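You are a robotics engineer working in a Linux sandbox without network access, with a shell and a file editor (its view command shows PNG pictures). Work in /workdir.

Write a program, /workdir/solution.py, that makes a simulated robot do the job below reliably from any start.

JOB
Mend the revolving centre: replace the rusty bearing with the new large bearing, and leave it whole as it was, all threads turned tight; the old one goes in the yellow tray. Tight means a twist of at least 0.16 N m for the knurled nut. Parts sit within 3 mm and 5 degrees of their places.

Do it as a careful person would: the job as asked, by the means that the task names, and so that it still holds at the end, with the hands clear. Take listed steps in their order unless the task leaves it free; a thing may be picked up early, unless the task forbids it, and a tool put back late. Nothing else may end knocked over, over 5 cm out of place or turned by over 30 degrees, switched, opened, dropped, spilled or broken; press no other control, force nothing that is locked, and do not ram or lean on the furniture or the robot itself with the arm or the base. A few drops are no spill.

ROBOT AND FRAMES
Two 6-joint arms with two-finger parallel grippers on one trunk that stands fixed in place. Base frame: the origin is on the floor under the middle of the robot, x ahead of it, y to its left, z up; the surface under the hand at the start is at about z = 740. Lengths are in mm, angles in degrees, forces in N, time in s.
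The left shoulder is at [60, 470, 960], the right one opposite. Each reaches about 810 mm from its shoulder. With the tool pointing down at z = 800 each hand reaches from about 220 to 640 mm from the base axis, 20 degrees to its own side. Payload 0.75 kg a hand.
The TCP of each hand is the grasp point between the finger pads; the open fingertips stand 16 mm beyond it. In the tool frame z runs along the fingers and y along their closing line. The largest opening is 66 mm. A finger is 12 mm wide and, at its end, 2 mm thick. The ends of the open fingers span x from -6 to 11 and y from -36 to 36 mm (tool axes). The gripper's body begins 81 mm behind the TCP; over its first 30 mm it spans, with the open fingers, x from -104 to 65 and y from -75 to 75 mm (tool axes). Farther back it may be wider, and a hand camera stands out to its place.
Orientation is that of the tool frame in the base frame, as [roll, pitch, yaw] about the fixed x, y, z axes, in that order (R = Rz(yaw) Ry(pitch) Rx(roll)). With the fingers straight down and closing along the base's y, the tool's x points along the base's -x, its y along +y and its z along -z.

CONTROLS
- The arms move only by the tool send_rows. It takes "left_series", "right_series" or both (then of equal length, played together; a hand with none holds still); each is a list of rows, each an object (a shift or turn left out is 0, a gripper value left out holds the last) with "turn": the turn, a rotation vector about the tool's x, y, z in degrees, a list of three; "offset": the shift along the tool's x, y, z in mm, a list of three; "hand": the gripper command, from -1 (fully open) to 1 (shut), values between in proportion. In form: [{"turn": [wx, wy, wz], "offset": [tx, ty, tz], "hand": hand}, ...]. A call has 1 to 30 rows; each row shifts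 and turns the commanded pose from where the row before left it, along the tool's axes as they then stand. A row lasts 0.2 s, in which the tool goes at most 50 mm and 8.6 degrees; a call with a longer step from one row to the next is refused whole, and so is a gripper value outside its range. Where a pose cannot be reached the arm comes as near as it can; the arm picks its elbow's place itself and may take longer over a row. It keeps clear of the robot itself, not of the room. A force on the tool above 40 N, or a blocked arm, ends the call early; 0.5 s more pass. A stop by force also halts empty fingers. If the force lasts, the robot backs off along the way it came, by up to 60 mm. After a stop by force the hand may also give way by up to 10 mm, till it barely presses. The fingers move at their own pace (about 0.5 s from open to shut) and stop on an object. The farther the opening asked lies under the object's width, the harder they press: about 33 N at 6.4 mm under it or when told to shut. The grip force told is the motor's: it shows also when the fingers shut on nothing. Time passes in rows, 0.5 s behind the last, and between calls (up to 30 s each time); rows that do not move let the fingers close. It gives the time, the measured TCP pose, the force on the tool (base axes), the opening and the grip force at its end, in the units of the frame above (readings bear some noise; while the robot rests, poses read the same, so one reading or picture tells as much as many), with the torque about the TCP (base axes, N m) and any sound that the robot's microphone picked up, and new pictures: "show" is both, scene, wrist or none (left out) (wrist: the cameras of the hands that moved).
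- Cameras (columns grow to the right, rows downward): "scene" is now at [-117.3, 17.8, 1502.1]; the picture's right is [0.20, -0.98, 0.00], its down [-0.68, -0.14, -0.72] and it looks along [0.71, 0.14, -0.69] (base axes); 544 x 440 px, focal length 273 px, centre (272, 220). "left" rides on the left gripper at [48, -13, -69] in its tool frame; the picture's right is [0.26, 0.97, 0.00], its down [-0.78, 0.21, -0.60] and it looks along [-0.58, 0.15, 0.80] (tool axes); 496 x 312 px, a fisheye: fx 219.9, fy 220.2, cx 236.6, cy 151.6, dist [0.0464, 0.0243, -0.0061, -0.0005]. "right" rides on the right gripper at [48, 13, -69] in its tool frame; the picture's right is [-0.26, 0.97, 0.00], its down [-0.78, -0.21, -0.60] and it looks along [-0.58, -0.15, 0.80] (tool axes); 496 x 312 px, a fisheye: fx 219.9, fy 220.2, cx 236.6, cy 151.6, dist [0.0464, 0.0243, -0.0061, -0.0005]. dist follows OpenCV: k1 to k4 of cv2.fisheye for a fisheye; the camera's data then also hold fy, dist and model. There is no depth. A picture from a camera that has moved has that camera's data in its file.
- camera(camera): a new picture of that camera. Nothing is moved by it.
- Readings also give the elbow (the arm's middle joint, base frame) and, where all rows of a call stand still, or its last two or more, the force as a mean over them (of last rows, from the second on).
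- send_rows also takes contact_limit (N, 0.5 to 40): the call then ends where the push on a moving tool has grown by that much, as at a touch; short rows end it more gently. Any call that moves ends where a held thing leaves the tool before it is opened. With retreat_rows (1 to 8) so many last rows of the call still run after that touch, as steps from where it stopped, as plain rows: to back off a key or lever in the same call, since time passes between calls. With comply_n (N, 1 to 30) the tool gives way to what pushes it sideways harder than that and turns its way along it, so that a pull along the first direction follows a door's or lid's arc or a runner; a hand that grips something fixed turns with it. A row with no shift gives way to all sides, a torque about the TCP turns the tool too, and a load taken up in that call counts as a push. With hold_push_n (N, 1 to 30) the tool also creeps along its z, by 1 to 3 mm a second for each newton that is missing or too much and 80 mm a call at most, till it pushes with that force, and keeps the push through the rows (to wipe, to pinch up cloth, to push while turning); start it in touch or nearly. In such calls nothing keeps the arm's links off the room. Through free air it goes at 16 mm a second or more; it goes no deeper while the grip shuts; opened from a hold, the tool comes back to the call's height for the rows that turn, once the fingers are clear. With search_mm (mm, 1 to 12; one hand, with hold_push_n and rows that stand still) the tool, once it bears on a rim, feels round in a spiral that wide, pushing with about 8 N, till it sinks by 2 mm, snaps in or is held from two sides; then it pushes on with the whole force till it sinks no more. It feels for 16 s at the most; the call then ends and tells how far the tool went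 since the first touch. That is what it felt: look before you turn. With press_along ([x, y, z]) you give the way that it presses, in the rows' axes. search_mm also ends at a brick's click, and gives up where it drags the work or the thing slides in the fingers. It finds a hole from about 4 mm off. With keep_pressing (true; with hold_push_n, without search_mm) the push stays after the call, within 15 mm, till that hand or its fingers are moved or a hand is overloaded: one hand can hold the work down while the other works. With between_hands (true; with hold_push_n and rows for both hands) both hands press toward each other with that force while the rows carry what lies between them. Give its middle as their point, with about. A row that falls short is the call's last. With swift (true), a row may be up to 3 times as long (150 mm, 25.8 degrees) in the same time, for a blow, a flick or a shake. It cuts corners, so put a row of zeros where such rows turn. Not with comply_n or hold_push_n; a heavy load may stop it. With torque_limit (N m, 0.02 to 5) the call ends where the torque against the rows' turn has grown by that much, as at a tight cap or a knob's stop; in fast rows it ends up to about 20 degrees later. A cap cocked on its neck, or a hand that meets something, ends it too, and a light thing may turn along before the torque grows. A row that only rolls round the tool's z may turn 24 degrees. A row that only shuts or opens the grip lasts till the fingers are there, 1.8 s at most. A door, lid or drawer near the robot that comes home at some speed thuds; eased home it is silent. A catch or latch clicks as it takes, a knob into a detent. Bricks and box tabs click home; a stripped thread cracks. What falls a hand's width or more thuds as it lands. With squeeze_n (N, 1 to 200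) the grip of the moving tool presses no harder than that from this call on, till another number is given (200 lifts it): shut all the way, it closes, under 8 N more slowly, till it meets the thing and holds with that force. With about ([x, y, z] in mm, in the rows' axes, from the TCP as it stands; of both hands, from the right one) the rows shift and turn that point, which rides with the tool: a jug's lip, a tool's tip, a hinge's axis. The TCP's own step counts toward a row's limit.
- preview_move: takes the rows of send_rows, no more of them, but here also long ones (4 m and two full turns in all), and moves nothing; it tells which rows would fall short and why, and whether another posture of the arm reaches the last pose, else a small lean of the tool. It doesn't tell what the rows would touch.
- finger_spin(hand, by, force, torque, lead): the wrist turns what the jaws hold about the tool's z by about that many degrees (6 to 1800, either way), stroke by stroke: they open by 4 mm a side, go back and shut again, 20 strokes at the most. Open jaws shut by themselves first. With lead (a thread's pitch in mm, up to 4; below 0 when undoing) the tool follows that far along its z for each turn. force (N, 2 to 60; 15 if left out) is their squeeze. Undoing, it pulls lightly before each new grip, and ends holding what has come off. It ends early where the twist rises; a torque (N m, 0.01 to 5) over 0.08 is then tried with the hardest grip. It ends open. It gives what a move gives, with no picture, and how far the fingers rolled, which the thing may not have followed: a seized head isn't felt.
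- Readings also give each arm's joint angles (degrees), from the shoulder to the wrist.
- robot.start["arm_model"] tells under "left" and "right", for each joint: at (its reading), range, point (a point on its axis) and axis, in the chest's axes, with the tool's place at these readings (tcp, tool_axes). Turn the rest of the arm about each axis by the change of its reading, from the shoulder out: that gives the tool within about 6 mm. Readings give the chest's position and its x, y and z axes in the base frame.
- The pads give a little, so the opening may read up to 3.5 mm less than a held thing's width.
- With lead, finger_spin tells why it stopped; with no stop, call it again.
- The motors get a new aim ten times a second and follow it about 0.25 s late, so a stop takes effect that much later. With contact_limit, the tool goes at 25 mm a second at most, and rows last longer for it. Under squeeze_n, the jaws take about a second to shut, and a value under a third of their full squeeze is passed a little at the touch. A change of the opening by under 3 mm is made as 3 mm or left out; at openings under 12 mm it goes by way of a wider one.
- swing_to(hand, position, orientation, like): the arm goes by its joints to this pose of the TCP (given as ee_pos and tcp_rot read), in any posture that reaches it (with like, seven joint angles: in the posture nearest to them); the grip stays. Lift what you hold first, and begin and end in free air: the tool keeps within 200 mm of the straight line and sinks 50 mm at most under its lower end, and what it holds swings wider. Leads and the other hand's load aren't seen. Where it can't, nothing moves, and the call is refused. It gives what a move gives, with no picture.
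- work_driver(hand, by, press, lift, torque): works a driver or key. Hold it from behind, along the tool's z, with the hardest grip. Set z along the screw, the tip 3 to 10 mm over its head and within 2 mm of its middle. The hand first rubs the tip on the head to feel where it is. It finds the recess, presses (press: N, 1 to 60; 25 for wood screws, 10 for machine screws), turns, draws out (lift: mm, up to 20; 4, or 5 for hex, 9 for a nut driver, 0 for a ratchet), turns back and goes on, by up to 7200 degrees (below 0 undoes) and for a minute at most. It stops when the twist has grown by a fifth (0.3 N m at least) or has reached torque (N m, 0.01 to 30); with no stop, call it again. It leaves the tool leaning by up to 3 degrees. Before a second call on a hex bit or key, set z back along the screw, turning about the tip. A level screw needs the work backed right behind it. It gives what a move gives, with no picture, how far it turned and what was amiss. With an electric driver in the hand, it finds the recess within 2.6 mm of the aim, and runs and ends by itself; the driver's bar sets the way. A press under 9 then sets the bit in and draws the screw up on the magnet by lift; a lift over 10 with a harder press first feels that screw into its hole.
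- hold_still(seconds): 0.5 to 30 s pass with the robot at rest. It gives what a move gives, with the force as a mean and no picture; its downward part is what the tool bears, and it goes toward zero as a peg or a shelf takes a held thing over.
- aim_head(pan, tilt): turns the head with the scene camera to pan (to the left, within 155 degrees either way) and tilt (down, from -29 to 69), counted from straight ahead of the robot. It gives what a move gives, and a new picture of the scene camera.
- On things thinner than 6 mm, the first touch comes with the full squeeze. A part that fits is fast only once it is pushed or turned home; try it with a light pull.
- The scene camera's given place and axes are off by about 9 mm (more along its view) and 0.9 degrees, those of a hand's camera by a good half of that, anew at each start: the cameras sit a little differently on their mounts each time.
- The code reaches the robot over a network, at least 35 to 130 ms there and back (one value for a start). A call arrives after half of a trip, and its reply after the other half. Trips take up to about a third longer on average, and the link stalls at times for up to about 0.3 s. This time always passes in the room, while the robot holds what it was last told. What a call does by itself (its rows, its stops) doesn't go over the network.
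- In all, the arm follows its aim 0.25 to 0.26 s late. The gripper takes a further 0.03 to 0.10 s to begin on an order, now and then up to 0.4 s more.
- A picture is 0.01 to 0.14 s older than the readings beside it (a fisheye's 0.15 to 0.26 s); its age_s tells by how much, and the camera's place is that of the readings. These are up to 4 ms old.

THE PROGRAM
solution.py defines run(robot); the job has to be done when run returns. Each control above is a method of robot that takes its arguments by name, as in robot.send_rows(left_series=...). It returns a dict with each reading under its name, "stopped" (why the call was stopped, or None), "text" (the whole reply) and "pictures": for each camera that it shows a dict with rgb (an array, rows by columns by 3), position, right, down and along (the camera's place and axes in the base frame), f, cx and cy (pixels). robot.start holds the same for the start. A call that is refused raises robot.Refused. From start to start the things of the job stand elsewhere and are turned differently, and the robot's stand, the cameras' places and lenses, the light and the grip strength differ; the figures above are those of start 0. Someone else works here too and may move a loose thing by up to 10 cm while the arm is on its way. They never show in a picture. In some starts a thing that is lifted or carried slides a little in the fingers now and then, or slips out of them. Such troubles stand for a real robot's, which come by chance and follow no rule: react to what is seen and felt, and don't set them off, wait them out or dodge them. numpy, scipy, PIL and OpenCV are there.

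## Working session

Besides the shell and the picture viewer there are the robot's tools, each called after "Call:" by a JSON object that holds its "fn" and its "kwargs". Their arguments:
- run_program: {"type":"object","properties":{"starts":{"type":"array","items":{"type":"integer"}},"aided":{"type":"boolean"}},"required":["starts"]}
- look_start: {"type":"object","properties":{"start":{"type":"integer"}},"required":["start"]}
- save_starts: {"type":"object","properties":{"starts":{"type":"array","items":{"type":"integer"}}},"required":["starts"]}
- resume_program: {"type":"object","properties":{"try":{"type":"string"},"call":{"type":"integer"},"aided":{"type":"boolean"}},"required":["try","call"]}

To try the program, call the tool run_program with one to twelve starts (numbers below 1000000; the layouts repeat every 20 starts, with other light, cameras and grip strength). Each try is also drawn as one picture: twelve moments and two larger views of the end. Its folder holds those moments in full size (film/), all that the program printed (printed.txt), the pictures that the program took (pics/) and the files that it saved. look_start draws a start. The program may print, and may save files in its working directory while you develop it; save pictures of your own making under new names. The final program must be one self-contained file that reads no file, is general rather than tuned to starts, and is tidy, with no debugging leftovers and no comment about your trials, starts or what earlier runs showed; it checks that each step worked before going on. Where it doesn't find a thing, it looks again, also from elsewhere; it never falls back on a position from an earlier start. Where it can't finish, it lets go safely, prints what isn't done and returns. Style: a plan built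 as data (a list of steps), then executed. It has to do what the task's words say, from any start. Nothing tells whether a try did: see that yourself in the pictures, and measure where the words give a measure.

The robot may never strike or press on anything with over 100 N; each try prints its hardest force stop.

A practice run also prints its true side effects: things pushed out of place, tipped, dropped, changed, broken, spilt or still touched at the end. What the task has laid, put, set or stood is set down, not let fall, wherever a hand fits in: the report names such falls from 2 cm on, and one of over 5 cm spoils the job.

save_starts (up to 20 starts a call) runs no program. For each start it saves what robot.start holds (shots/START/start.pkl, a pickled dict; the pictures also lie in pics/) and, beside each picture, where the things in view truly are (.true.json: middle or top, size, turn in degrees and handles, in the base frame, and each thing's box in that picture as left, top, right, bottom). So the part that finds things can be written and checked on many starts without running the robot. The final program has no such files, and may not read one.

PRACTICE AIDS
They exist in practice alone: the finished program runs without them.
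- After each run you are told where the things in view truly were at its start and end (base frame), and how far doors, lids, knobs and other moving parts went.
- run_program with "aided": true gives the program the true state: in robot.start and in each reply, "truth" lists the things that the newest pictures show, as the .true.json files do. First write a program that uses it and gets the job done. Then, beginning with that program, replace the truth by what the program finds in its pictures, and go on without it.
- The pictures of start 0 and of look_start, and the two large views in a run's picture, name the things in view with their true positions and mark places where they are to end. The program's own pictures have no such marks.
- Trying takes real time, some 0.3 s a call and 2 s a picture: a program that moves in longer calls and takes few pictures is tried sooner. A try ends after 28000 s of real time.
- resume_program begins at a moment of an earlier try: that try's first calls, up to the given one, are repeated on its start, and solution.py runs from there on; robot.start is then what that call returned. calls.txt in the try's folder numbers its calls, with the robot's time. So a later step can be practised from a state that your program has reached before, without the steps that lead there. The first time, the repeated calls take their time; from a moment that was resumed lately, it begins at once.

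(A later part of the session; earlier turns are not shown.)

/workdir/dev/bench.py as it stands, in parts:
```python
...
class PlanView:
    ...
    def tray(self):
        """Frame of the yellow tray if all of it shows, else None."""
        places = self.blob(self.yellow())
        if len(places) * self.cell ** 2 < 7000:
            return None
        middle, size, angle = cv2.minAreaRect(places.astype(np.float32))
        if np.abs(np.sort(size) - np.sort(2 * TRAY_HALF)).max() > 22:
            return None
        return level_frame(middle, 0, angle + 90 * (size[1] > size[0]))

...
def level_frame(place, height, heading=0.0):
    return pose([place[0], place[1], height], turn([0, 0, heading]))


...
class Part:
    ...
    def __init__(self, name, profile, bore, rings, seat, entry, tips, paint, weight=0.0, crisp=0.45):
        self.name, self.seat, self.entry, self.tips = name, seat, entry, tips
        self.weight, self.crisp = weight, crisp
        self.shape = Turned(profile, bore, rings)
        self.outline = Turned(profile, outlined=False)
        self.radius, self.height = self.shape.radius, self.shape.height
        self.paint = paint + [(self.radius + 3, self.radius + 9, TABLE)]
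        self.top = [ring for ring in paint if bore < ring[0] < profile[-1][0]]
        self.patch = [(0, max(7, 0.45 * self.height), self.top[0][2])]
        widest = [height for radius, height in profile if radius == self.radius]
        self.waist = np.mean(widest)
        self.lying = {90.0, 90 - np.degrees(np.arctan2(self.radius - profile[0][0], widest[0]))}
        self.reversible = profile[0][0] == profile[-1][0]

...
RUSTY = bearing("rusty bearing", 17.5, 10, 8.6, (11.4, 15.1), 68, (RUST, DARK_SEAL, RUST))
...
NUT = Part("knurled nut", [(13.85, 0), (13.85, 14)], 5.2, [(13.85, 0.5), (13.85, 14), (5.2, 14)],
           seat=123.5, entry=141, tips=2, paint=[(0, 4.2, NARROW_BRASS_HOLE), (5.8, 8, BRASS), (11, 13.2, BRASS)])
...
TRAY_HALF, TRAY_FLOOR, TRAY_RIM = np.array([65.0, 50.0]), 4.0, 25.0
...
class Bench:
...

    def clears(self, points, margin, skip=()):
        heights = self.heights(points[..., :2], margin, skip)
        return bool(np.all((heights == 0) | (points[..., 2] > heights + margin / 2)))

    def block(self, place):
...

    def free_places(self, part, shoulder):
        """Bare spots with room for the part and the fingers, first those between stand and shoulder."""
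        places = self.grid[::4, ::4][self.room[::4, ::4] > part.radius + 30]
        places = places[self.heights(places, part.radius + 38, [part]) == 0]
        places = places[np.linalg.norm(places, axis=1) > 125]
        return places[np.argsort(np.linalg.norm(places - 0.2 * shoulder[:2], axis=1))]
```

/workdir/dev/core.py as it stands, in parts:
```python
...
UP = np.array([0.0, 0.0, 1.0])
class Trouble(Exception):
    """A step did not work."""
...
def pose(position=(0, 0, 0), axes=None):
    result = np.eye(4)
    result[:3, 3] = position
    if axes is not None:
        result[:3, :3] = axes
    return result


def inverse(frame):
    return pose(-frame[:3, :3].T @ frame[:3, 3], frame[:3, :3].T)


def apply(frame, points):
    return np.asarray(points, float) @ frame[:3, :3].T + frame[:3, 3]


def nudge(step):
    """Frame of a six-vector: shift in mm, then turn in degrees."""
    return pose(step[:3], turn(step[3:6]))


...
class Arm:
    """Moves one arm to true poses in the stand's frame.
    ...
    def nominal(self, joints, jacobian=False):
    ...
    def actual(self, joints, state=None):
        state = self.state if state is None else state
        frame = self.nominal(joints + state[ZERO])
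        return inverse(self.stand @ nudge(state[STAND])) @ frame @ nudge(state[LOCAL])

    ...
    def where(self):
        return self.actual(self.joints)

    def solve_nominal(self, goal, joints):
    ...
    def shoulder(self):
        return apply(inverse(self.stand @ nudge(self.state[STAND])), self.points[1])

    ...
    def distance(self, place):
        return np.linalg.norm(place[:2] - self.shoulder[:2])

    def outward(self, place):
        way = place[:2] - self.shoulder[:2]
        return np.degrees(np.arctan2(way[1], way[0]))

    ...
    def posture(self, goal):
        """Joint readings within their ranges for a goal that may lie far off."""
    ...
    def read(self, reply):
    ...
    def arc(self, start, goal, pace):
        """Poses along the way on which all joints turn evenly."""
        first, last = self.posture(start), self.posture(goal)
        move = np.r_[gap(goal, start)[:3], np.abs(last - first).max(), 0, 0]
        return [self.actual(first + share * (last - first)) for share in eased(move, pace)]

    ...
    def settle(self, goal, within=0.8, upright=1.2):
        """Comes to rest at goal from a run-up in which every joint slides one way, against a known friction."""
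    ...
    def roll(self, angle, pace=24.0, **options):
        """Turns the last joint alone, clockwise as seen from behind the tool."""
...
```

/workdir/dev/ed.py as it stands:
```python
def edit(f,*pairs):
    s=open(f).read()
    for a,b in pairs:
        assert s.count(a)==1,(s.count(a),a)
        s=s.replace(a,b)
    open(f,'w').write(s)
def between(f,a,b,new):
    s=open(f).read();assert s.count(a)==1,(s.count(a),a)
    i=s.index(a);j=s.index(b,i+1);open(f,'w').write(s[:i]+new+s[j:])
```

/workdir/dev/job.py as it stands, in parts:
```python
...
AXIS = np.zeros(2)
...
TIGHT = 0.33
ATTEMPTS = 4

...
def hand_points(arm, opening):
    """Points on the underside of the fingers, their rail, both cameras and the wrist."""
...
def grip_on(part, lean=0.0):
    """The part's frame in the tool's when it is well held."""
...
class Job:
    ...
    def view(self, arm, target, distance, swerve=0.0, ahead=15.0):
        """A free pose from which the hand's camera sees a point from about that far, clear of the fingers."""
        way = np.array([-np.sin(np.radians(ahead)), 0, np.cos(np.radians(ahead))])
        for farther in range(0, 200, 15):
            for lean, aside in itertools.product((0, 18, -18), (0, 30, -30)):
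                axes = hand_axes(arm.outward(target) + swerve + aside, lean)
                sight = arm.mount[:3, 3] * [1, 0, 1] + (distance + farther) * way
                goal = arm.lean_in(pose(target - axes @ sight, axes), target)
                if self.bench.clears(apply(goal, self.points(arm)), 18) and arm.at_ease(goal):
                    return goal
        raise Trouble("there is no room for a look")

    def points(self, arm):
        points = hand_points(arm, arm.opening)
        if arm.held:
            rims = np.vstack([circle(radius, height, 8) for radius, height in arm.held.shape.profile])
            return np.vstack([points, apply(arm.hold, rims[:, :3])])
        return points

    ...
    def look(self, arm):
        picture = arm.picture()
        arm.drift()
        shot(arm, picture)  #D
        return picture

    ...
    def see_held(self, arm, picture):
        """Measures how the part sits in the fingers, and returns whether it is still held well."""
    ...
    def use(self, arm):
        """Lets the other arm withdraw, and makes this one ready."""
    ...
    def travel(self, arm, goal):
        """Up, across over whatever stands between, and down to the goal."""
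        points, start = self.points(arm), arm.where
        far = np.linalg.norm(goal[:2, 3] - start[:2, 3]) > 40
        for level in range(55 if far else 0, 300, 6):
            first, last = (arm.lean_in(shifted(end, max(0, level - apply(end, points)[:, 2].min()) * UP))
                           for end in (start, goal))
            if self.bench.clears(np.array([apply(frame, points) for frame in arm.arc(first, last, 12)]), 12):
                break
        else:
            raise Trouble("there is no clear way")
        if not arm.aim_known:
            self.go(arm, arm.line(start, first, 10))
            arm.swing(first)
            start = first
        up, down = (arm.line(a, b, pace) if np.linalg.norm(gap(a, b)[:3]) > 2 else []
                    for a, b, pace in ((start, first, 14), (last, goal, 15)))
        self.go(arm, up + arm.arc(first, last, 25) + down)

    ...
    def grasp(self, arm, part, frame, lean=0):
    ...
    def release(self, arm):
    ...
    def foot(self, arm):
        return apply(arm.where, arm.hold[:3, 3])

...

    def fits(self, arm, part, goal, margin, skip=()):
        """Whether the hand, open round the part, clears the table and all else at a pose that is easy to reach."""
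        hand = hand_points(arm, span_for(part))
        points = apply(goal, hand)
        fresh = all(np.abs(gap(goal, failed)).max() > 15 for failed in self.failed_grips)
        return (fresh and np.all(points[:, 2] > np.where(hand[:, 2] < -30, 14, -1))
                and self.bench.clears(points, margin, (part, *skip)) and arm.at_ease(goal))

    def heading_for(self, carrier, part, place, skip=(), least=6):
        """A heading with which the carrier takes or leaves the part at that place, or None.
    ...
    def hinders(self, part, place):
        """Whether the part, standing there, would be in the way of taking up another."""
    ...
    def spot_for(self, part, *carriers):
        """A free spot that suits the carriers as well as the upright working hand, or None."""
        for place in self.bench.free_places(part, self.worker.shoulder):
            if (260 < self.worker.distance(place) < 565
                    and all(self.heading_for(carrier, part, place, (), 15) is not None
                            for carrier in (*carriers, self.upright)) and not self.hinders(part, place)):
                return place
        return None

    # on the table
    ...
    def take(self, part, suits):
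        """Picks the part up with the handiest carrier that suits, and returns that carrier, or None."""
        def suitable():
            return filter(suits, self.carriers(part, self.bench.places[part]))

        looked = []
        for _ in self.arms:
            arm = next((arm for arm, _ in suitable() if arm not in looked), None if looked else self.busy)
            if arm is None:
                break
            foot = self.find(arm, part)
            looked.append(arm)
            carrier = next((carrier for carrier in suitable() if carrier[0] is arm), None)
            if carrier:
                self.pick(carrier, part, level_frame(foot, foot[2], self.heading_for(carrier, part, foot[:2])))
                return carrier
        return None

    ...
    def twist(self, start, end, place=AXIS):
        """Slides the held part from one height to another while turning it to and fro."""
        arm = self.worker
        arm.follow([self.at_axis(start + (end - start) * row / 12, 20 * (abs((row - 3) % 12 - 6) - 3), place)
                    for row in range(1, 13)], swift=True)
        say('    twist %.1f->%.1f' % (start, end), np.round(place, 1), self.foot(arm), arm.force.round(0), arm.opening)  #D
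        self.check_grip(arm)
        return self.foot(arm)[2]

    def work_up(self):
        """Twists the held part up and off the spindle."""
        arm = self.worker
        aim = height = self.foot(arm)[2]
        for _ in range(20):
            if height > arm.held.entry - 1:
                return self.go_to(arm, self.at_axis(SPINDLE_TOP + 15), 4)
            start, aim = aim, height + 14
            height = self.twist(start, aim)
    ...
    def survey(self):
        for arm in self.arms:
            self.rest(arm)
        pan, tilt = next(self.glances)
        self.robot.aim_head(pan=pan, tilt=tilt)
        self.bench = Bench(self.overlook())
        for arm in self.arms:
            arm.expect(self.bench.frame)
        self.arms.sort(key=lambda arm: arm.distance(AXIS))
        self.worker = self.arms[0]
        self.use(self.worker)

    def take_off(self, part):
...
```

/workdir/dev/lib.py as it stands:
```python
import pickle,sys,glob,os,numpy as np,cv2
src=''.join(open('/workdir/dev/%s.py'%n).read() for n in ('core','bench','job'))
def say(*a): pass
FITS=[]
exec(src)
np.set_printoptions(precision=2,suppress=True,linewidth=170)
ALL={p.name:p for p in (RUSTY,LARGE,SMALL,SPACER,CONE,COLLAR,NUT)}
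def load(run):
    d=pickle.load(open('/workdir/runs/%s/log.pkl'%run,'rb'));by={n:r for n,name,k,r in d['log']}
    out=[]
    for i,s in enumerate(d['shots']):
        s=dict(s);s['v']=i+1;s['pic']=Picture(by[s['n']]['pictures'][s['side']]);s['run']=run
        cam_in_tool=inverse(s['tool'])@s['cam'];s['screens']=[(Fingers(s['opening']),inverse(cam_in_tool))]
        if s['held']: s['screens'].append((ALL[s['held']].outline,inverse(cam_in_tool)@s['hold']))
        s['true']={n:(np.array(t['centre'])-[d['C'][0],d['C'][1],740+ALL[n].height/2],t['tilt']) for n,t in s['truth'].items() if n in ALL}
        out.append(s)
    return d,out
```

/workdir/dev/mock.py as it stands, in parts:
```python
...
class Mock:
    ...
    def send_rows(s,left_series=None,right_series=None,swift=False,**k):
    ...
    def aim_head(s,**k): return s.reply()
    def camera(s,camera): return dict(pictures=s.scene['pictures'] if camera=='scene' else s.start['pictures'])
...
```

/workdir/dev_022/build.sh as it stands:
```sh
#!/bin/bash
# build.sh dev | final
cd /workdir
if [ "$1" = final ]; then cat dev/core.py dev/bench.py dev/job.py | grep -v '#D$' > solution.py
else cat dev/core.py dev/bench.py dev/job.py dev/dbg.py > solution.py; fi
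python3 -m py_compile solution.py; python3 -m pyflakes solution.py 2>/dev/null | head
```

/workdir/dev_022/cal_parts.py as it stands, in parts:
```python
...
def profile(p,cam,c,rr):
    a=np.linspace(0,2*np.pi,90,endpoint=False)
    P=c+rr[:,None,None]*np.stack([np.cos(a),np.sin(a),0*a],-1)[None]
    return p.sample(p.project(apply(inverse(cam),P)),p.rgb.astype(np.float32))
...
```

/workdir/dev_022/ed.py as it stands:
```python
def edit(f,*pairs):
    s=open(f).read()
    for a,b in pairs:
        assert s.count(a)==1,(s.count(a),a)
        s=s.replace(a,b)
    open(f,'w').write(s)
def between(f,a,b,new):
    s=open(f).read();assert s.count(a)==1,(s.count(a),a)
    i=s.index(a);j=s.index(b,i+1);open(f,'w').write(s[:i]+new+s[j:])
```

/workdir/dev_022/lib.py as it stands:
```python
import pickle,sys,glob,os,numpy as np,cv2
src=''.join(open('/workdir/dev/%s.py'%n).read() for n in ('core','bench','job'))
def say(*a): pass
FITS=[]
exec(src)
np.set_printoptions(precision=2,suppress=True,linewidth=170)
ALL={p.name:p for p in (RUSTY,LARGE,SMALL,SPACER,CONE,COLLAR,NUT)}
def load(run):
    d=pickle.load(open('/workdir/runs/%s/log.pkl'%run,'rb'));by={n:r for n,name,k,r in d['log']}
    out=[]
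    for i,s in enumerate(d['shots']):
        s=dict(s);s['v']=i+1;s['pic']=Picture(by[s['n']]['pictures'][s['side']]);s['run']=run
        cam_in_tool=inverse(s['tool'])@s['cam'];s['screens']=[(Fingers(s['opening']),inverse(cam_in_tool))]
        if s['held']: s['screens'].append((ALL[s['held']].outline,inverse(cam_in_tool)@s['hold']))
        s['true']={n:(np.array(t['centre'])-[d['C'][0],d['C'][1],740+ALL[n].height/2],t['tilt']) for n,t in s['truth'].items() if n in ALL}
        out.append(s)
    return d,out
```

View /workdir/pics/m.png

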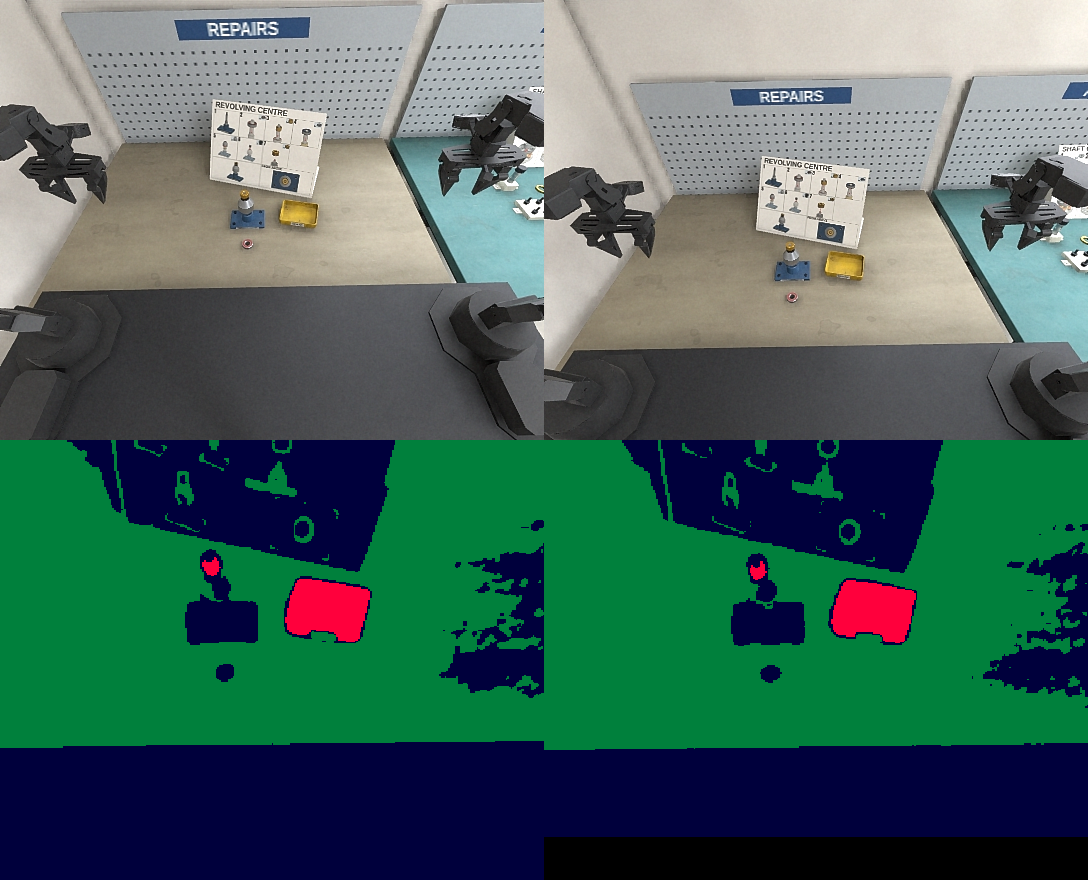

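```bash
cd /workdir; python3 - <<'E'
exec(open('/workdir/dev/lib.py').read())
np.set_printoptions(precision=1,suppress=True,linewidth=170)
d,S=load('028_start131')
class R: start=d['start']
m=d['marks'][7]
a=Arm(R,'right',pose());a.__dict__.update({k:v for k,v in [x for x in m['arms'] if x['side']=='right'][0].items()})
by={n:(k,r) for n,name,k,r in d['log']}
print(a.state, a.sag)
a.read(by[287][1]);P=hand_points(a,a.opening)
print(a.where[:3,3],S[40]['tool'][:3,3],S[41]['tool'][:3,3],S[42]['tool'][:3,3])
cmd=a.nominal(a.joints+a.sag);q=a.joints+a.sag
for i,row in enumerate(by[288][0]['right_series']):
    cmd=cmd@nudge(np.r_[row['offset'],row['turn']]);q=a.solve_nominal(cmd,q);W=a.actual(q-a.sag)
    pts=apply(W,P);off=np.hypot(pts[:,0],pts[:,1]);near=off<20
    sp=apply(inverse(W),138*UP)
    if i%2: print(i+1,W[:3,3],'spindle top in tool',sp,'lowest near',pts[near,2].min() if near.any() else None)
a.read(by[288][1]);print('after',a.where[:3,3],apply(inverse(a.where),138*UP),by[288][1]['right_ft_force'],by[288][1]['right_moment'])
cv2.imwrite('pics/m.png',np.hstack([S[40]['pic'].rgb,S[41]['pic'].rgb])[:,:,::-1])
E
```

```text
[-2.6  4.1  0.2 -0.  -0.1  0.9 -0.3  0.1 -0.  -1.3 -1.3  2.2 -4.9 -2.4  8.1  0.1 -0.  -0.3 -0.  -0.   0.   0.   0.  -0. ] [ 0.  -1.1 -0.7 -0.   0.1  0. ]
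[ 17.8 -75.9  75.7] [ 17.8 -75.9  75.8] [ 24.9 -87.2  74.5] [ 13.5 -95.2  31.1]
2 [ 18.3 -75.6  77.6] spindle top in tool [-58.3  51.9 -60.1] lowest near None
4 [ 18.3 -76.1  77.4] spindle top in tool [-53.7  57.3 -60.3] lowest near None
6 [ 18.5 -76.9  76.9] spindle top in tool [-46.9  64.1 -60.7] lowest near None
8 [ 18.4 -78.1  75.9] spindle top in tool [-36.6  71.8 -61.7] lowest near 157.0909577398569
10 [ 18.4 -79.6  74.5] spindle top in tool [-21.7  79.  -63.1] lowest near 155.80842254998998
12 [ 18.1 -81.2  72.8] spindle top in tool [ -2.6  83.5 -64.8] lowest near 154.09574187061745
14 [ 17.7 -83.1  71. ] spindle top in tool [ 19.5  83.  -66.7] lowest near 152.29703119823895
16 [ 17.2 -85.   69.1] spindle top in tool [ 41.7  76.5 -68.5] lowest near None
18 [ 16.6 -86.9  67.3] spindle top in tool [ 61.   64.4 -70.4] lowest near None
20 [ 15.9 -88.5  65.6] spindle top in tool [ 75.5  49.4 -72. ] lowest near None
22 [ 15.3 -89.9  64.2] spindle top in tool [ 84.9  34.1 -73.4] lowest near None
24 [ 14.5 -90.8  63. ] spindle top in tool [ 89.9  20.8 -74.6] lowest near None
26 [ 14.  -91.6  62. ] spindle top in tool [ 92.4  10.3 -75.6] lowest near None
28 [ 13.5 -92.2  61. ] spindle top in tool [ 93.4   2.5 -76.7] lowest near None
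30 [ 13.1 -92.8  60.2] spindle top in tool [ 93.9  -3.9 -77.5] lowest near None
after [ -3.1 -83.5  69.2] [-25.5  76.2 -72.5] [-4.6, -4.8, -0.2] [0.02, 0.07, -0.05]
```

```bash
cd /workdir; cat > solution.py <<'E'
import pickle,numpy as np,cv2
def run(robot):
    d=pickle.load(open('/workdir/runs/028_start131/log.pkl','rb'))
    rows=[k for n,name,k,r in d['log'] if n==288][0]['right_series']
    robot.aim_head(pan=0,tilt=45)
    for i,row in enumerate(rows[:18]):
        r=robot.send_rows(right_series=[row])
        print(i+1,r['right_ee_pos'],r['right_tcp_rot'],r['right_ft_force'],r['right_moment'],(r['stopped'] or '')[:20])
        if np.linalg.norm(r['right_ft_force'])>14 or r['stopped']: break
    cv2.imwrite('a.png',robot.camera(camera='scene')['pictures']['scene']['rgb'][:,:,::-1])
    cv2.imwrite('b.png',robot.camera(camera='right')['pictures']['right']['rgb'][:,:,::-1])
    cv2.imwrite('c.png',robot.camera(camera='left')['pictures']['left']['rgb'][:,:,::-1])
E
```

```text
(no output)
```

Call:
{"fn": "resume_program", "kwargs": {"try": "028_start131", "call": 287, "aided": true}}

```text
start 131: the program ran to its end; ended at 532 s after 22 calls; force stops 0; side effects: none; picture: runs/029_start131/film.png
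truly, at the start (base frame, mm): large bearing middle [444.0, -50.0, 745.0], turned 169.0 degrees; cone head middle [430.0, 40.0, 829.0], turned -90.0 degrees; flanged collar middle [430.0, 40.0, 852.0], turned -90.0 degrees; knurled nut middle [430.0, 40.0, 871.0], turned -90.0 degrees; scrap tray top [554.0, -212.0, 744.0], turned -119.0 degrees; yellow tray middle [554.0, -212.0, 752.0], turned -119.0 degrees; leaflet middle [645.0, 128.0, 873.0], turned -94.0 degrees
truly, at the end (base frame, mm): large bearing middle [444.0, -50.0, 745.0], turned 169.0 degrees; brass spacer middle [265.0, 128.0, 747.0], turned -99.0 degrees; small bearing middle [298.0, 67.0, 744.0], turned -97.0 degrees; cone head middle [332.0, 208.0, 764.0], turned -85.0 degrees; flanged collar middle [393.0, 163.0, 751.0], turned -83.0 degrees; knurled nut middle [330.0, 131.0, 747.0], turned 2.0 degrees; rusty bearing middle [558.0, -211.0, 749.0], turned -134.0 degrees; scrap tray top [555.0, -212.0, 744.0], turned -119.0 degrees; yellow tray middle [555.0, -212.0, 752.0], turned -119.0 degrees; leaflet middle [645.0, 128.0, 873.0], turned -94.0 degrees
1 [450.2, -35.8, 817.0] [178.6, -0.6, -112.5] [-0.2, 1.2, 0.0] [-0.04, 0.05, 0.03] 
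2 [450.1, -35.6, 817.0] [178.5, -0.6, -114.6] [0.1, 0.9, -1.0] [-0.03, 0.0, 0.04] 
3 [450.9, -36.4, 815.9] [178.8, -0.7, -117.3] [3.9, 3.3, -0.1] [-0.07, 0.02, 0.01] 
4 [449.7, -36.2, 814.6] [178.6, -0.9, -119.7] [3.4, 3.6, -0.7] [-0.03, 0.02, 0.08] 
5 [448.8, -37.9, 810.9] [178.6, -1.2, -123.2] [0.7, 1.1, -1.4] [0.02, -0.01, 0.06] 
6 [449.2, -37.9, 809.4] [178.8, -1.3, -127.1] [2.8, 2.8, -1.3] [0.02, -0.02, 0.04] 
7 [448.3, -38.0, 810.0] [178.7, -1.6, -131.3] [3.8, 4.6, -0.5] [-0.05, 0.01, 0.03] 
8 [447.8, -38.8, 810.6] [178.9, -1.9, -136.4] [-0.3, 1.3, -1.4] [0.0, 0.01, 0.05] 
9 [447.6, -39.3, 807.2] [179.2, -2.0, -141.9] [3.5, 4.9, -2.0] [-0.02, 0.05, 0.01] 
10 [447.2, -40.2, 806.3] [179.4, -2.3, -147.7] [-0.6, 0.9, -0.7] [0.12, -0.17, 0.22] 
11 [447.2, -39.7, 806.1] [179.5, -1.9, -154.6] [4.9, 5.2, -0.4] [-0.01, 0.04, 0.11] 
12 [446.9, -42.2, 804.0] [179.9, -2.2, -162.2] [3.8, 3.9, -0.6] [0.03, 0.0, 0.04] 
13 [446.5, -43.8, 804.6] [-179.8, -2.2, -169.7] [-1.6, -1.4, -2.3] [0.03, 0.02, 0.05] 
14 [446.3, -44.0, 802.7] [-179.5, -2.1, -177.8] [0.5, 0.8, -1.3] [0.04, -0.02, 0.06] 
15 [445.7, -45.6, 801.9] [-179.1, -2.1, 174.3] [-1.5, -1.2, -0.2] [0.05, -0.01, 0.05] 
16 [445.9, -46.3, 801.4] [-178.8, -1.9, 166.1] [1.9, 2.4, -2.0] [-0.03, 0.05, 0.06] 
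17 [446.5, -45.7, 801.3] [-178.8, -1.7, 158.6] [3.8, 3.6, -1.5] [0.01, -0.03, 0.03] 
18 [445.5, -47.5, 798.8] [-178.6, -1.6, 150.9] [4.4, 4.8, -1.5] [-0.02, 0.04, 0.0]
```

```bash
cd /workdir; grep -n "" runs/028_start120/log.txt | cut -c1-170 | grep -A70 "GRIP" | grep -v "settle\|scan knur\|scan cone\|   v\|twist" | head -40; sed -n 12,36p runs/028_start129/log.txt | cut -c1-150
```

```text
310:    GRIP flanged collar 0.0 [-55.  113.5 113.2]
311:TROUBLE mount the flanged collar has left the fingers
313:    scan flanged collar 0.31 0.40 [-27.3  99.7   0.1] [-23.  98.   0.] t180
314:    scan flanged collar 0.27 0.43 [-26.8  99.1  -0.1] [-23.  98.   0.] t180
315:    changes (array([-98.,  70.]), 2.29, True) (array([ -66., -250.]), 2.43, False) (array([-14.,  98.]), 1.8, False) (array([  22., -126.]), 1.1, False)
316:    search flanged collar [ -66. -250.] [-23.  98.   0.] t180
318:    blob flanged collar 0.74 [ -36. -232.]
319:    search flanged collar [-14.  98.] [-23.  98.   0.] t180
321:    scan flanged collar 0.21 0.55 [-23.4  98.    0. ] [-23.  98.   0.] t180
322:    anyhow flanged collar 0.74 least 0.61 [-23.3  97.9  -0.2] t180 [-23.  98.   0.] t180
324:    again flanged collar 0.00 [ 0. -0. -0.  0.  0.  0.] [-23.3  97.9  -0.2] [-32. 184.   0.] t180
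325:TROUBLE recover the flanged collar is no longer where it was
327:    scan flanged collar 0.25 0.41 [-31.8 176.8   0.1] [-32. 184.   0.] t180
328:    changes (array([-98.,  70.]), 2.27, True) (array([ -66., -250.]), 2.46, False) (array([-22., 186.]), 1.87, False) (array([  22., -126.]), 1.09, False)
329:    search flanged collar [ -66. -250.] [-32. 184.   0.] t180
331:    blob flanged collar 0.74 [ -36. -232.]
332:    search flanged collar [-22. 186.] [-32. 184.   0.] t180
334:    scan flanged collar 0.20 0.56 [-31.3 183.9   0. ] [-32. 184.   0.] t180
335:    anyhow flanged collar 0.74 least 0.63 [-31.2 183.9  -0.1] t180 [-32. 184.   0.] t180
337:    again flanged collar 0.75 [ 0.1  0.5  1.5 -0.3  0.9 -0. ] [-30.7 183.6  -1.6] [-32. 184.   0.] t180
339:  picked flanged collar left lean 140 op 25.7 [10.3  0.   1.2]
341:    strays 0 624
343:    held 0.71 [ 1.6 -0.  -1.7 -0.5 -0.  -0. ] truth [-65. 116.  20.] t89 est [-72.1 109.8  30.9] hold [ 0.8  0.  -0.2]
344:  down flanged collar [-70.1 109.4  13.4] 0 4 [-2.  1.  4.]
346:    scan flanged collar 0.21 0.30 [-59.4 113.    0. ] [-59. 112.   2.] t90
347:    changes (array([-98.,  70.]), 2.3, True) (array([ -66., -250.]), 2.43, False) (array([-46., 118.]), 1.78, False) (array([  22., -126.]), 1.09, False)
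348:    search flanged collar [ -66. -250.] [-59. 112.   2.] t90
350:    blob flanged collar 0.73 [ -36. -232.]
351:    search flanged collar [-46. 118.] [-59. 112.   2.] t90
353:    scan flanged collar 0.22 0.31 [-58.7 115.6  -0. ] [-59. 112.   2.] t90
354:    scan flanged collar 0.43 0.16 [-66.1 111.9  -0. ] [-59. 112.   2.] t90
355:    blob flanged collar 0.20 [-57. 114.]
356:    anyhow flanged collar 0.74 least 0.48 [-59.2 112.5   2.4] t91 [-59. 112.   2.] t90
358:    again flanged collar 0.64 [ 1.8 -0.1  0.  -0.4  1.  -0. ] [-59.2 112.5   0.4] [-59. 112.   2.] t90
360:  picked flanged collar left lean 50 op 25.7 [16.   0.  22.3]
362:    strays 0 464
364:    held 0.71 [-0.3  0.  -0.3 -0.4 -0.3 -0. ] truth [-59. 118.  24.] t0 est [-58.2 117.5  24. ] hold [-0.1  0.   0.4]
365:  down flanged collar [-59.6 117.5  -0.1] 0 4 [-2. -1.  1.]
367:    scan flanged collar 0.08 0.78 [-59.6 118.4  -0.1] [-60. 118.   0.] t0
369:    again flanged collar 0.78 [ 0.3  0.1 -0.1  0.3 -0.3 -0. ] [-59.4 118.4  -0.3] [-60. 118.   0.] t0
    turn -240 [ -0.   -0.3 124.9] 26.4 [-4.  4. -0.] M -0.03 j6 119.8 False
    settle [0.4 0.4 0.4] 2
   v6 call 40 t64
    held 0.77 [ 0.3  0.1  0.1 -0.3 -0.2 -0. ] truth [  0.   0. 125.] t0 est [ -0.2  -0.8 125.1] hold [-0.2  0.1 -0.3]
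    turn -240 [ -0.3  -1.1 124.7] 26.4 [-1.  0.  1.] M -0.09 j6 119.6 False
    settle [ 0.5 -0.2  0.3] 1
   v7 call 48 t77
    held 0.77 [ 0.4  0.3  1.3 -0.4 -0.  -0. ] truth [  0.   0. 126.] t0 est [ -0.2  -0.8 126. ] hold [-0.5  0.3 -5. ]
TROUBLE remove the nut sits badly in the fingers
   v8 call 56 t84
    on spindle knurled nut 0.86 0.14 [ -0.5  -0.7 124.7] [  0.   0. 126.] t0
    settle [-0.2 -0.4 -0.3] 3
   v9 call 64 t95
    held 0.78 [ 0.4  0.2  2.3 -0.4  0.   0. ] truth [  0.   0. 126.] t0 est [ -0.3  -0.7 125.8] hold [-1.2  0.3 -3.3]
    turn -240 [ -0.3  -0.5 126.3] 26.4 [ 3. -3.  6.] M -0.08 j6 119.6 False
    settle [ 0.  -0.3  0.1] 1
   v10 call 72 t107
    held 0.77 [ 0.4  0.1  0.6 -0.3 -0.2 -0. ] truth [  0.   0. 127.] t0 est [ -0.3  -0.9 127. ] hold [-0.5  0.1 -0.7]
    turn -240 [ -0.2  -1.  126.5] 26.4 [-2.  3.  1.] M -0.07 j6 120.0 False
   v11 call 79 t116
    held 0.73 [ 0.5  0.2  1.6 -0.3 -0.2 -0. ] truth [  0.   0. 128.] t0 est [ -0.4  -0.9 128.2] hold [-1.8  0.3 -5.1]
TROUBLE remove the nut sits badly in the fingers
   v12 call 87 t124
    on spindle knurled nut 0.86 0.14 [ -0.4  -0.5 127.1] [  0.   0. 128.] t0
    settle [-0.2  0.5 -0.1] 1
```

```bash
cd /workdir; python3 - <<'E'
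import sys;sys.path.insert(0,'dev')
from ed import *
edit('dev/bench.py',
('''        self.lying = {90.0, 90 - np.degrees(np.arctan2(self.radius - profile[0][0], widest[0]))}
''','''        self.lying = {90.0, 90 - np.degrees(np.arctan2(self.radius - profile[0][0], widest[0])),
                      90 + np.degrees(np.arctan2(self.radius - profile[-1][0], self.height - widest[-1]))}
'''),
('''        if np.abs(np.sort(size) - np.sort(2 * TRAY_HALF)).max() > 22:
''','''        if np.abs(np.sort(size) - np.sort(2 * TRAY_HALF) - 8).max() > 30:
'''),
('''    def clears(self, points, margin, skip=()):
        heights = self.heights(points[..., :2], margin, skip)
        return bool(np.all((heights == 0) | (points[..., 2] > heights + margin / 2)))
''','''    def clears(self, points, beside, above, skip=()):
        heights = self.heights(points[..., :2], beside, skip)
        return bool(np.all((heights == 0) | (points[..., 2] > heights + above)))
'''),
('''    def free_places(self, part, shoulder):
        """Bare spots with room for the part and the fingers, first those between stand and shoulder."""
''','''    def free_places(self, part, shoulder, other):
        """Bare spots with room for the part and the fingers.

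        Those between stand and shoulder come first, those that the other shoulder's arm may need later.
        """
'''),
('''        return places[np.argsort(np.linalg.norm(places - 0.2 * shoulder[:2], axis=1))]
''','''        shared = np.linalg.norm(places - other[:2], axis=1) < 620
        return places[np.argsort(np.linalg.norm(places - 0.2 * shoulder[:2], axis=1) + 120 * shared)]
'''))
edit('dev/job.py',
("self.bench.clears(apply(goal, self.points(arm)), 18)","self.bench.clears(apply(goal, self.points(arm)), 18, 22)"),
("for frame in arm.arc(first, last, 12)]), 12):","for frame in arm.arc(first, last, 12)]), 14, 22):"),
("self.bench.clears(points, margin, (part, *skip))","self.bench.clears(points, margin, margin / 2, (part, *skip))"),
("ATTEMPTS = 4","ATTEMPTS = 6"),
('''        """A free spot that suits the carriers as well as the upright working hand, or None."""
        for place in self.bench.free_places(part, self.worker.shoulder):
            if (260 < self.worker.distance(place) < 565
                    and all(self.heading_for(carrier, part, place, (), 15) is not None
                            for carrier in (*carriers, self.upright)) and not self.hinders(part, place)):
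                return place
        return None
''','''        """A free spot that suits the carriers, and the upright working hand if the part is to be fitted, or None."""
        kept = part is not RUSTY
        carriers += (self.upright,) * kept
        for place in self.bench.free_places(part, *(arm.shoulder for arm in self.arms)):
            if (all(260 < arm.distance(place) < 565 + 3 * lean for arm, lean in carriers)
                    and all(self.heading_for(carrier, part, place, (), 15) is not None for carrier in carriers)
                    and not (kept and self.hinders(part, place))):
                return place
        return None
'''),
('''        arm = self.worker
        if arm.held:
            self.release(arm)
        frame = level_frame(AXIS, self.bench.stack[NUT], arm.outward(AXIS) + swerve)
        goal = frame @ inverse(grip_on(NUT))
        arm.roll((arm.posture(goal)[5] - arm.aim[5]) * arm.roll_sign)
        off = apply(goal, arm.pivot) - apply(arm.where, arm.pivot)
        if np.hypot(*off[:2]) > 1.5 or abs(off[2]) > 1.8:
            arm.settle(goal)
        self.grasp(arm, NUT, frame)
        if not self.see_held(arm, self.look(arm)):
            raise Trouble("the nut sits badly in the fingers")
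        return self.foot(arm)[2]
''','''        arm = self.worker
        for _ in range(3):
            if arm.held:
                self.release(arm)
            frame = level_frame(AXIS, self.bench.stack[NUT], arm.outward(AXIS) + swerve)
            goal = frame @ inverse(grip_on(NUT))
            arm.roll((arm.posture(goal)[5] - arm.aim[5]) * arm.roll_sign)
            off = apply(goal, arm.pivot) - apply(arm.where, arm.pivot)
            if np.hypot(*off[:2]) > 1.5 or abs(off[2]) > 1.8:
                arm.settle(goal)
            self.grasp(arm, NUT, frame)
            if self.see_held(arm, self.look(arm)):
                return self.foot(arm)[2]
        raise Trouble("the nut sits badly in the fingers")
'''),
('''        self.arms.sort(key=lambda arm: arm.distance(AXIS))
        self.worker = self.arms[0]
        self.use(self.worker)
''','''        for _ in self.arms:
            self.arms.sort(key=lambda arm: arm.distance(AXIS) - 45 * (self.worker is not None and not arm.calibrated))
            self.worker = self.use(self.arms[0])
'''))
E
grep -n "worker" dev/job.py | head -20
```

```text
68:        self.worker = self.busy = self.bench = self.lost = None
164:        if arm is self.worker:
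177:        rise = 0.4 if arm is self.worker else 2.5
416:        return self.worker, 0
583:        return self.holding(self.worker, place, height, self.worker.outward(AXIS) + swerve)
587:        arm = self.use(self.worker)
601:        arm = self.use(self.worker)
612:        arm = self.worker
621:        arm = self.worker
632:        arm = self.worker
649:        arm = self.worker
669:        arm = self.worker
686:        arm = self.worker
694:        arm = self.worker
706:        arm = self.worker
717:        arm = self.worker
730:        arm = self.worker
738:        arm = self.worker
757:            self.arms.sort(key=lambda arm: arm.distance(AXIS) - 45 * (self.worker is not None and not arm.calibrated))
758:            self.worker = self.use(self.arms[0])
```

```bash
cd /workdir; python3 - <<'E'
import sys;sys.path.insert(0,'dev')
from ed import *
edit('dev/job.py',
('''        for _ in self.arms:
            self.arms.sort(key=lambda arm: arm.distance(AXIS) - 45 * (self.worker is not None and not arm.calibrated))
            self.worker = self.use(self.arms[0])
''','''        self.choose_worker()
        if self.arms[1].distance(AXIS) < self.worker.distance(AXIS) + 30:
            self.use(self.arms[1])
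            self.choose_worker()
'''),
('''    def fits(self, arm, part, goal, margin, skip=()):
''','''    def choose_worker(self):
        """Makes the arm that is nearer to the spindle the working one."""
        self.arms.sort(key=lambda arm: arm.distance(AXIS))
        self.worker = self.arms[0]
        self.use(self.worker)

    def fits(self, arm, part, goal, margin, skip=()):
'''))
E
bash dev/build.sh dev; (python3 dev/mock.py 20 21 22 23 24 25 26 27 28 29 | cut -c1-330 > /tmp/m1 &  python3 dev/mock.py 30 31 32 33 34 35 36 37 38 39 | cut -c1-330 > /tmp/m2; wait); cat /tmp/m1 /tmp/m2
```

```text
20 t856 cpu8 elbow24 j5 32 knu>l[-104   72] fla>l[-56 120] con>l[-136   -8] sma>l[-152  120] bra>l[-184   56] rus>l[-200 -120] PICK rus r lean0 j45 [-0. 70.] rus>r[ -78 -252] PICK lar l lean27 j45 [-0. 46.] lar>l[-88 184]
21 t690 cpu7 elbow25 j5 27 knu>l[-110   64] fla>l[-62 112] con>l[-142  144] sma>l[-142    0] bra>l[  2 128] rus>l[ -92 -120] PICK lar l lean9 j45 [ 2. 67.] lar>l[-190   64]
22 t734 cpu7 elbow25 j5 31 knu>l[-106   68] fla>l[-58 116] con>l[-154  132] sma>l[-90 180] bra>l[  6 132] rus>l[-138  -63] PICK lar l lean30 j45 [-22.  50.] lar>l[-10 196]
23 t692 cpu7 elbow25 j5 26 knu>l[-98  78] fla>l[-50 126] con>l[-130   -2] sma>l[-130  142] bra>l[-178   62] rus>l[-151 -155] PICK lar l lean3 j45 [-0. 74.] lar>l[ 30 126]
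24 t642 cpu10 elbow25 j5 27 knu>l[-108   88] fla>l[-44 120] con>l[-140  -24] sma>l[ 20 136] bra>l[-60 184] rus>l[ -53 -187]
25 t824 cpu8 elbow24 j5 30 knu>l[-108   82] fla>l[-60 130] con>l[-140    2] sma>l[-140  146] bra>l[  4 130] rus>l[-220  -46] PICK rus r lean0 j45 [-0. 68.] rus>r[-148 -194] PICK lar l lean24 j45 [-12.  53.] lar>l[-188   82]
26 t805 cpu7 elbow24 j5 33 knu>l[-94  88] fla>l[-46 136] con>l[-174   72] sma>l[-126  152] bra>l[ 18 136] rus>l[-158  -72] PICK rus r lean0 j45 [-0. 69.] rus>r[  15 -182]
27 t776 cpu7 elbow24 j5 29 knu>l[-98 104] fla>l[-162   72] con>l[-18 136] sma>l[-130  168] bra>l[-162    8] rus>l[-146  -88] PICK rus r lean0 j45 [-0. 70.] rus>r[-107 -270]
28 t708 cpu8 elbow24 j5 26 knu>l[-108   74] fla>l[-60 122] con>l[-140   -6] sma>l[  4 138] bra>l[-60 186] rus>l[-156 -134] PICK rus r lean0 j45 [-0. 70.] rus>r[ -20 -332]
29 t833 cpu12 elbow24 j5 31 knu>r[ -98 -104] fla>r[ -34 -136] con>r[  46 -136] sma>r[ -82 -184] bra>r[-162 -120] rus>r[  -2 -200] PICK rus r lean3 j45 [-0. 45.] rus>r[ -88 -315]
30 t720 cpu8 elbow24 j5 28 knu>l[-106   82] fla>l[-58 130] con>l[-138    2] sma>l[  6 146] bra>l[-58 194] rus>l[-154  -94] PICK rus r lean0 j45 [-0. 70.] rus>r[  16 -275]
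31 t848 cpu8 elbow24 j5 34 knu>l[-98  94] fla>l[-34 126] con>l[-98 174] sma>l[-18 190] bra>l[-162   78] rus>l[-130   -2] PICK rus r lean0 j45 [-0. 69.] rus>r[ 128 -253] PICK lar r lean0 j45 [-0. 72.] lar>r[-130   -2]
32 t720 cpu7 elbow25 j5 29 knu>l[-108   64] fla>l[-60 112] con>l[-124  -16] sma>l[-156  112] bra>l[-188   48] rus>l[-102 -133] PICK lar l lean15 j45 [-0. 60.] lar>l[-92 176]
33 t711 cpu8 elbow24 j5 28 knu>l[-108   78] fla>l[-60 126] con>l[-140   -2] sma>l[  4 142] bra>l[-44 190] rus>l[-140 -162] PICK rus r lean0 j45 [-0. 58.] rus>r[   6 -320]
34 t790 cpu7 elbow24 j5 31 knu>l[-102   86] fla>l[-54 134] con>l[-182   70] sma>l[-134  150] bra>l[ 10 134] rus>l[-150  -74] PICK rus r lean0 j45 [-0. 69.] rus>r[ -65 -268]
35 t644 cpu9 elbow25 j5 27 knu>l[-120   40] fla>l[-72 120] con>l[  8 136] sma>l[-24 216] bra>l[ 88 104] rus>l[ -44 -194]
36 t784 cpu8 elbow24 j5 28 knu>l[-90 118] fla>l[-170   70] con>l[-170  -10] sma>l[-154  150] bra>l[-26 134] rus>l[-106  -90] PICK rus r lean27 j45 [-0. 38.] rus>r[  94 -244]
37 t785 cpu7 elbow24 j5 30 knu>l[-114  116] fla>l[-50 148] con>l[ 30 132] sma>l[-98 196] bra>l[-162   68] rus>l[-130  -12] PICK rus r lean0 j45 [-0. 69.] rus>r[ -48 -180]
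38 t705 cpu8 elbow24 j5 27 knu>l[-104   70] fla>l[-56 118] con>l[-136  -10] sma>l[  8 134] bra>l[-56 182] rus>l[-152 -122] PICK rus r lean0 j45 [-0. 70.] rus>r[  -2 -258]
39 t731 cpu10 elbow24 j5 26 knu>l[-98  86] fla>l[-130   22] con>l[-34 134] sma>l[-114  -58] bra>l[-194   54] rus>l[-178 -106] PICK rus r lean0 j45 [-0. 70.] rus>r[  62 -255]
```

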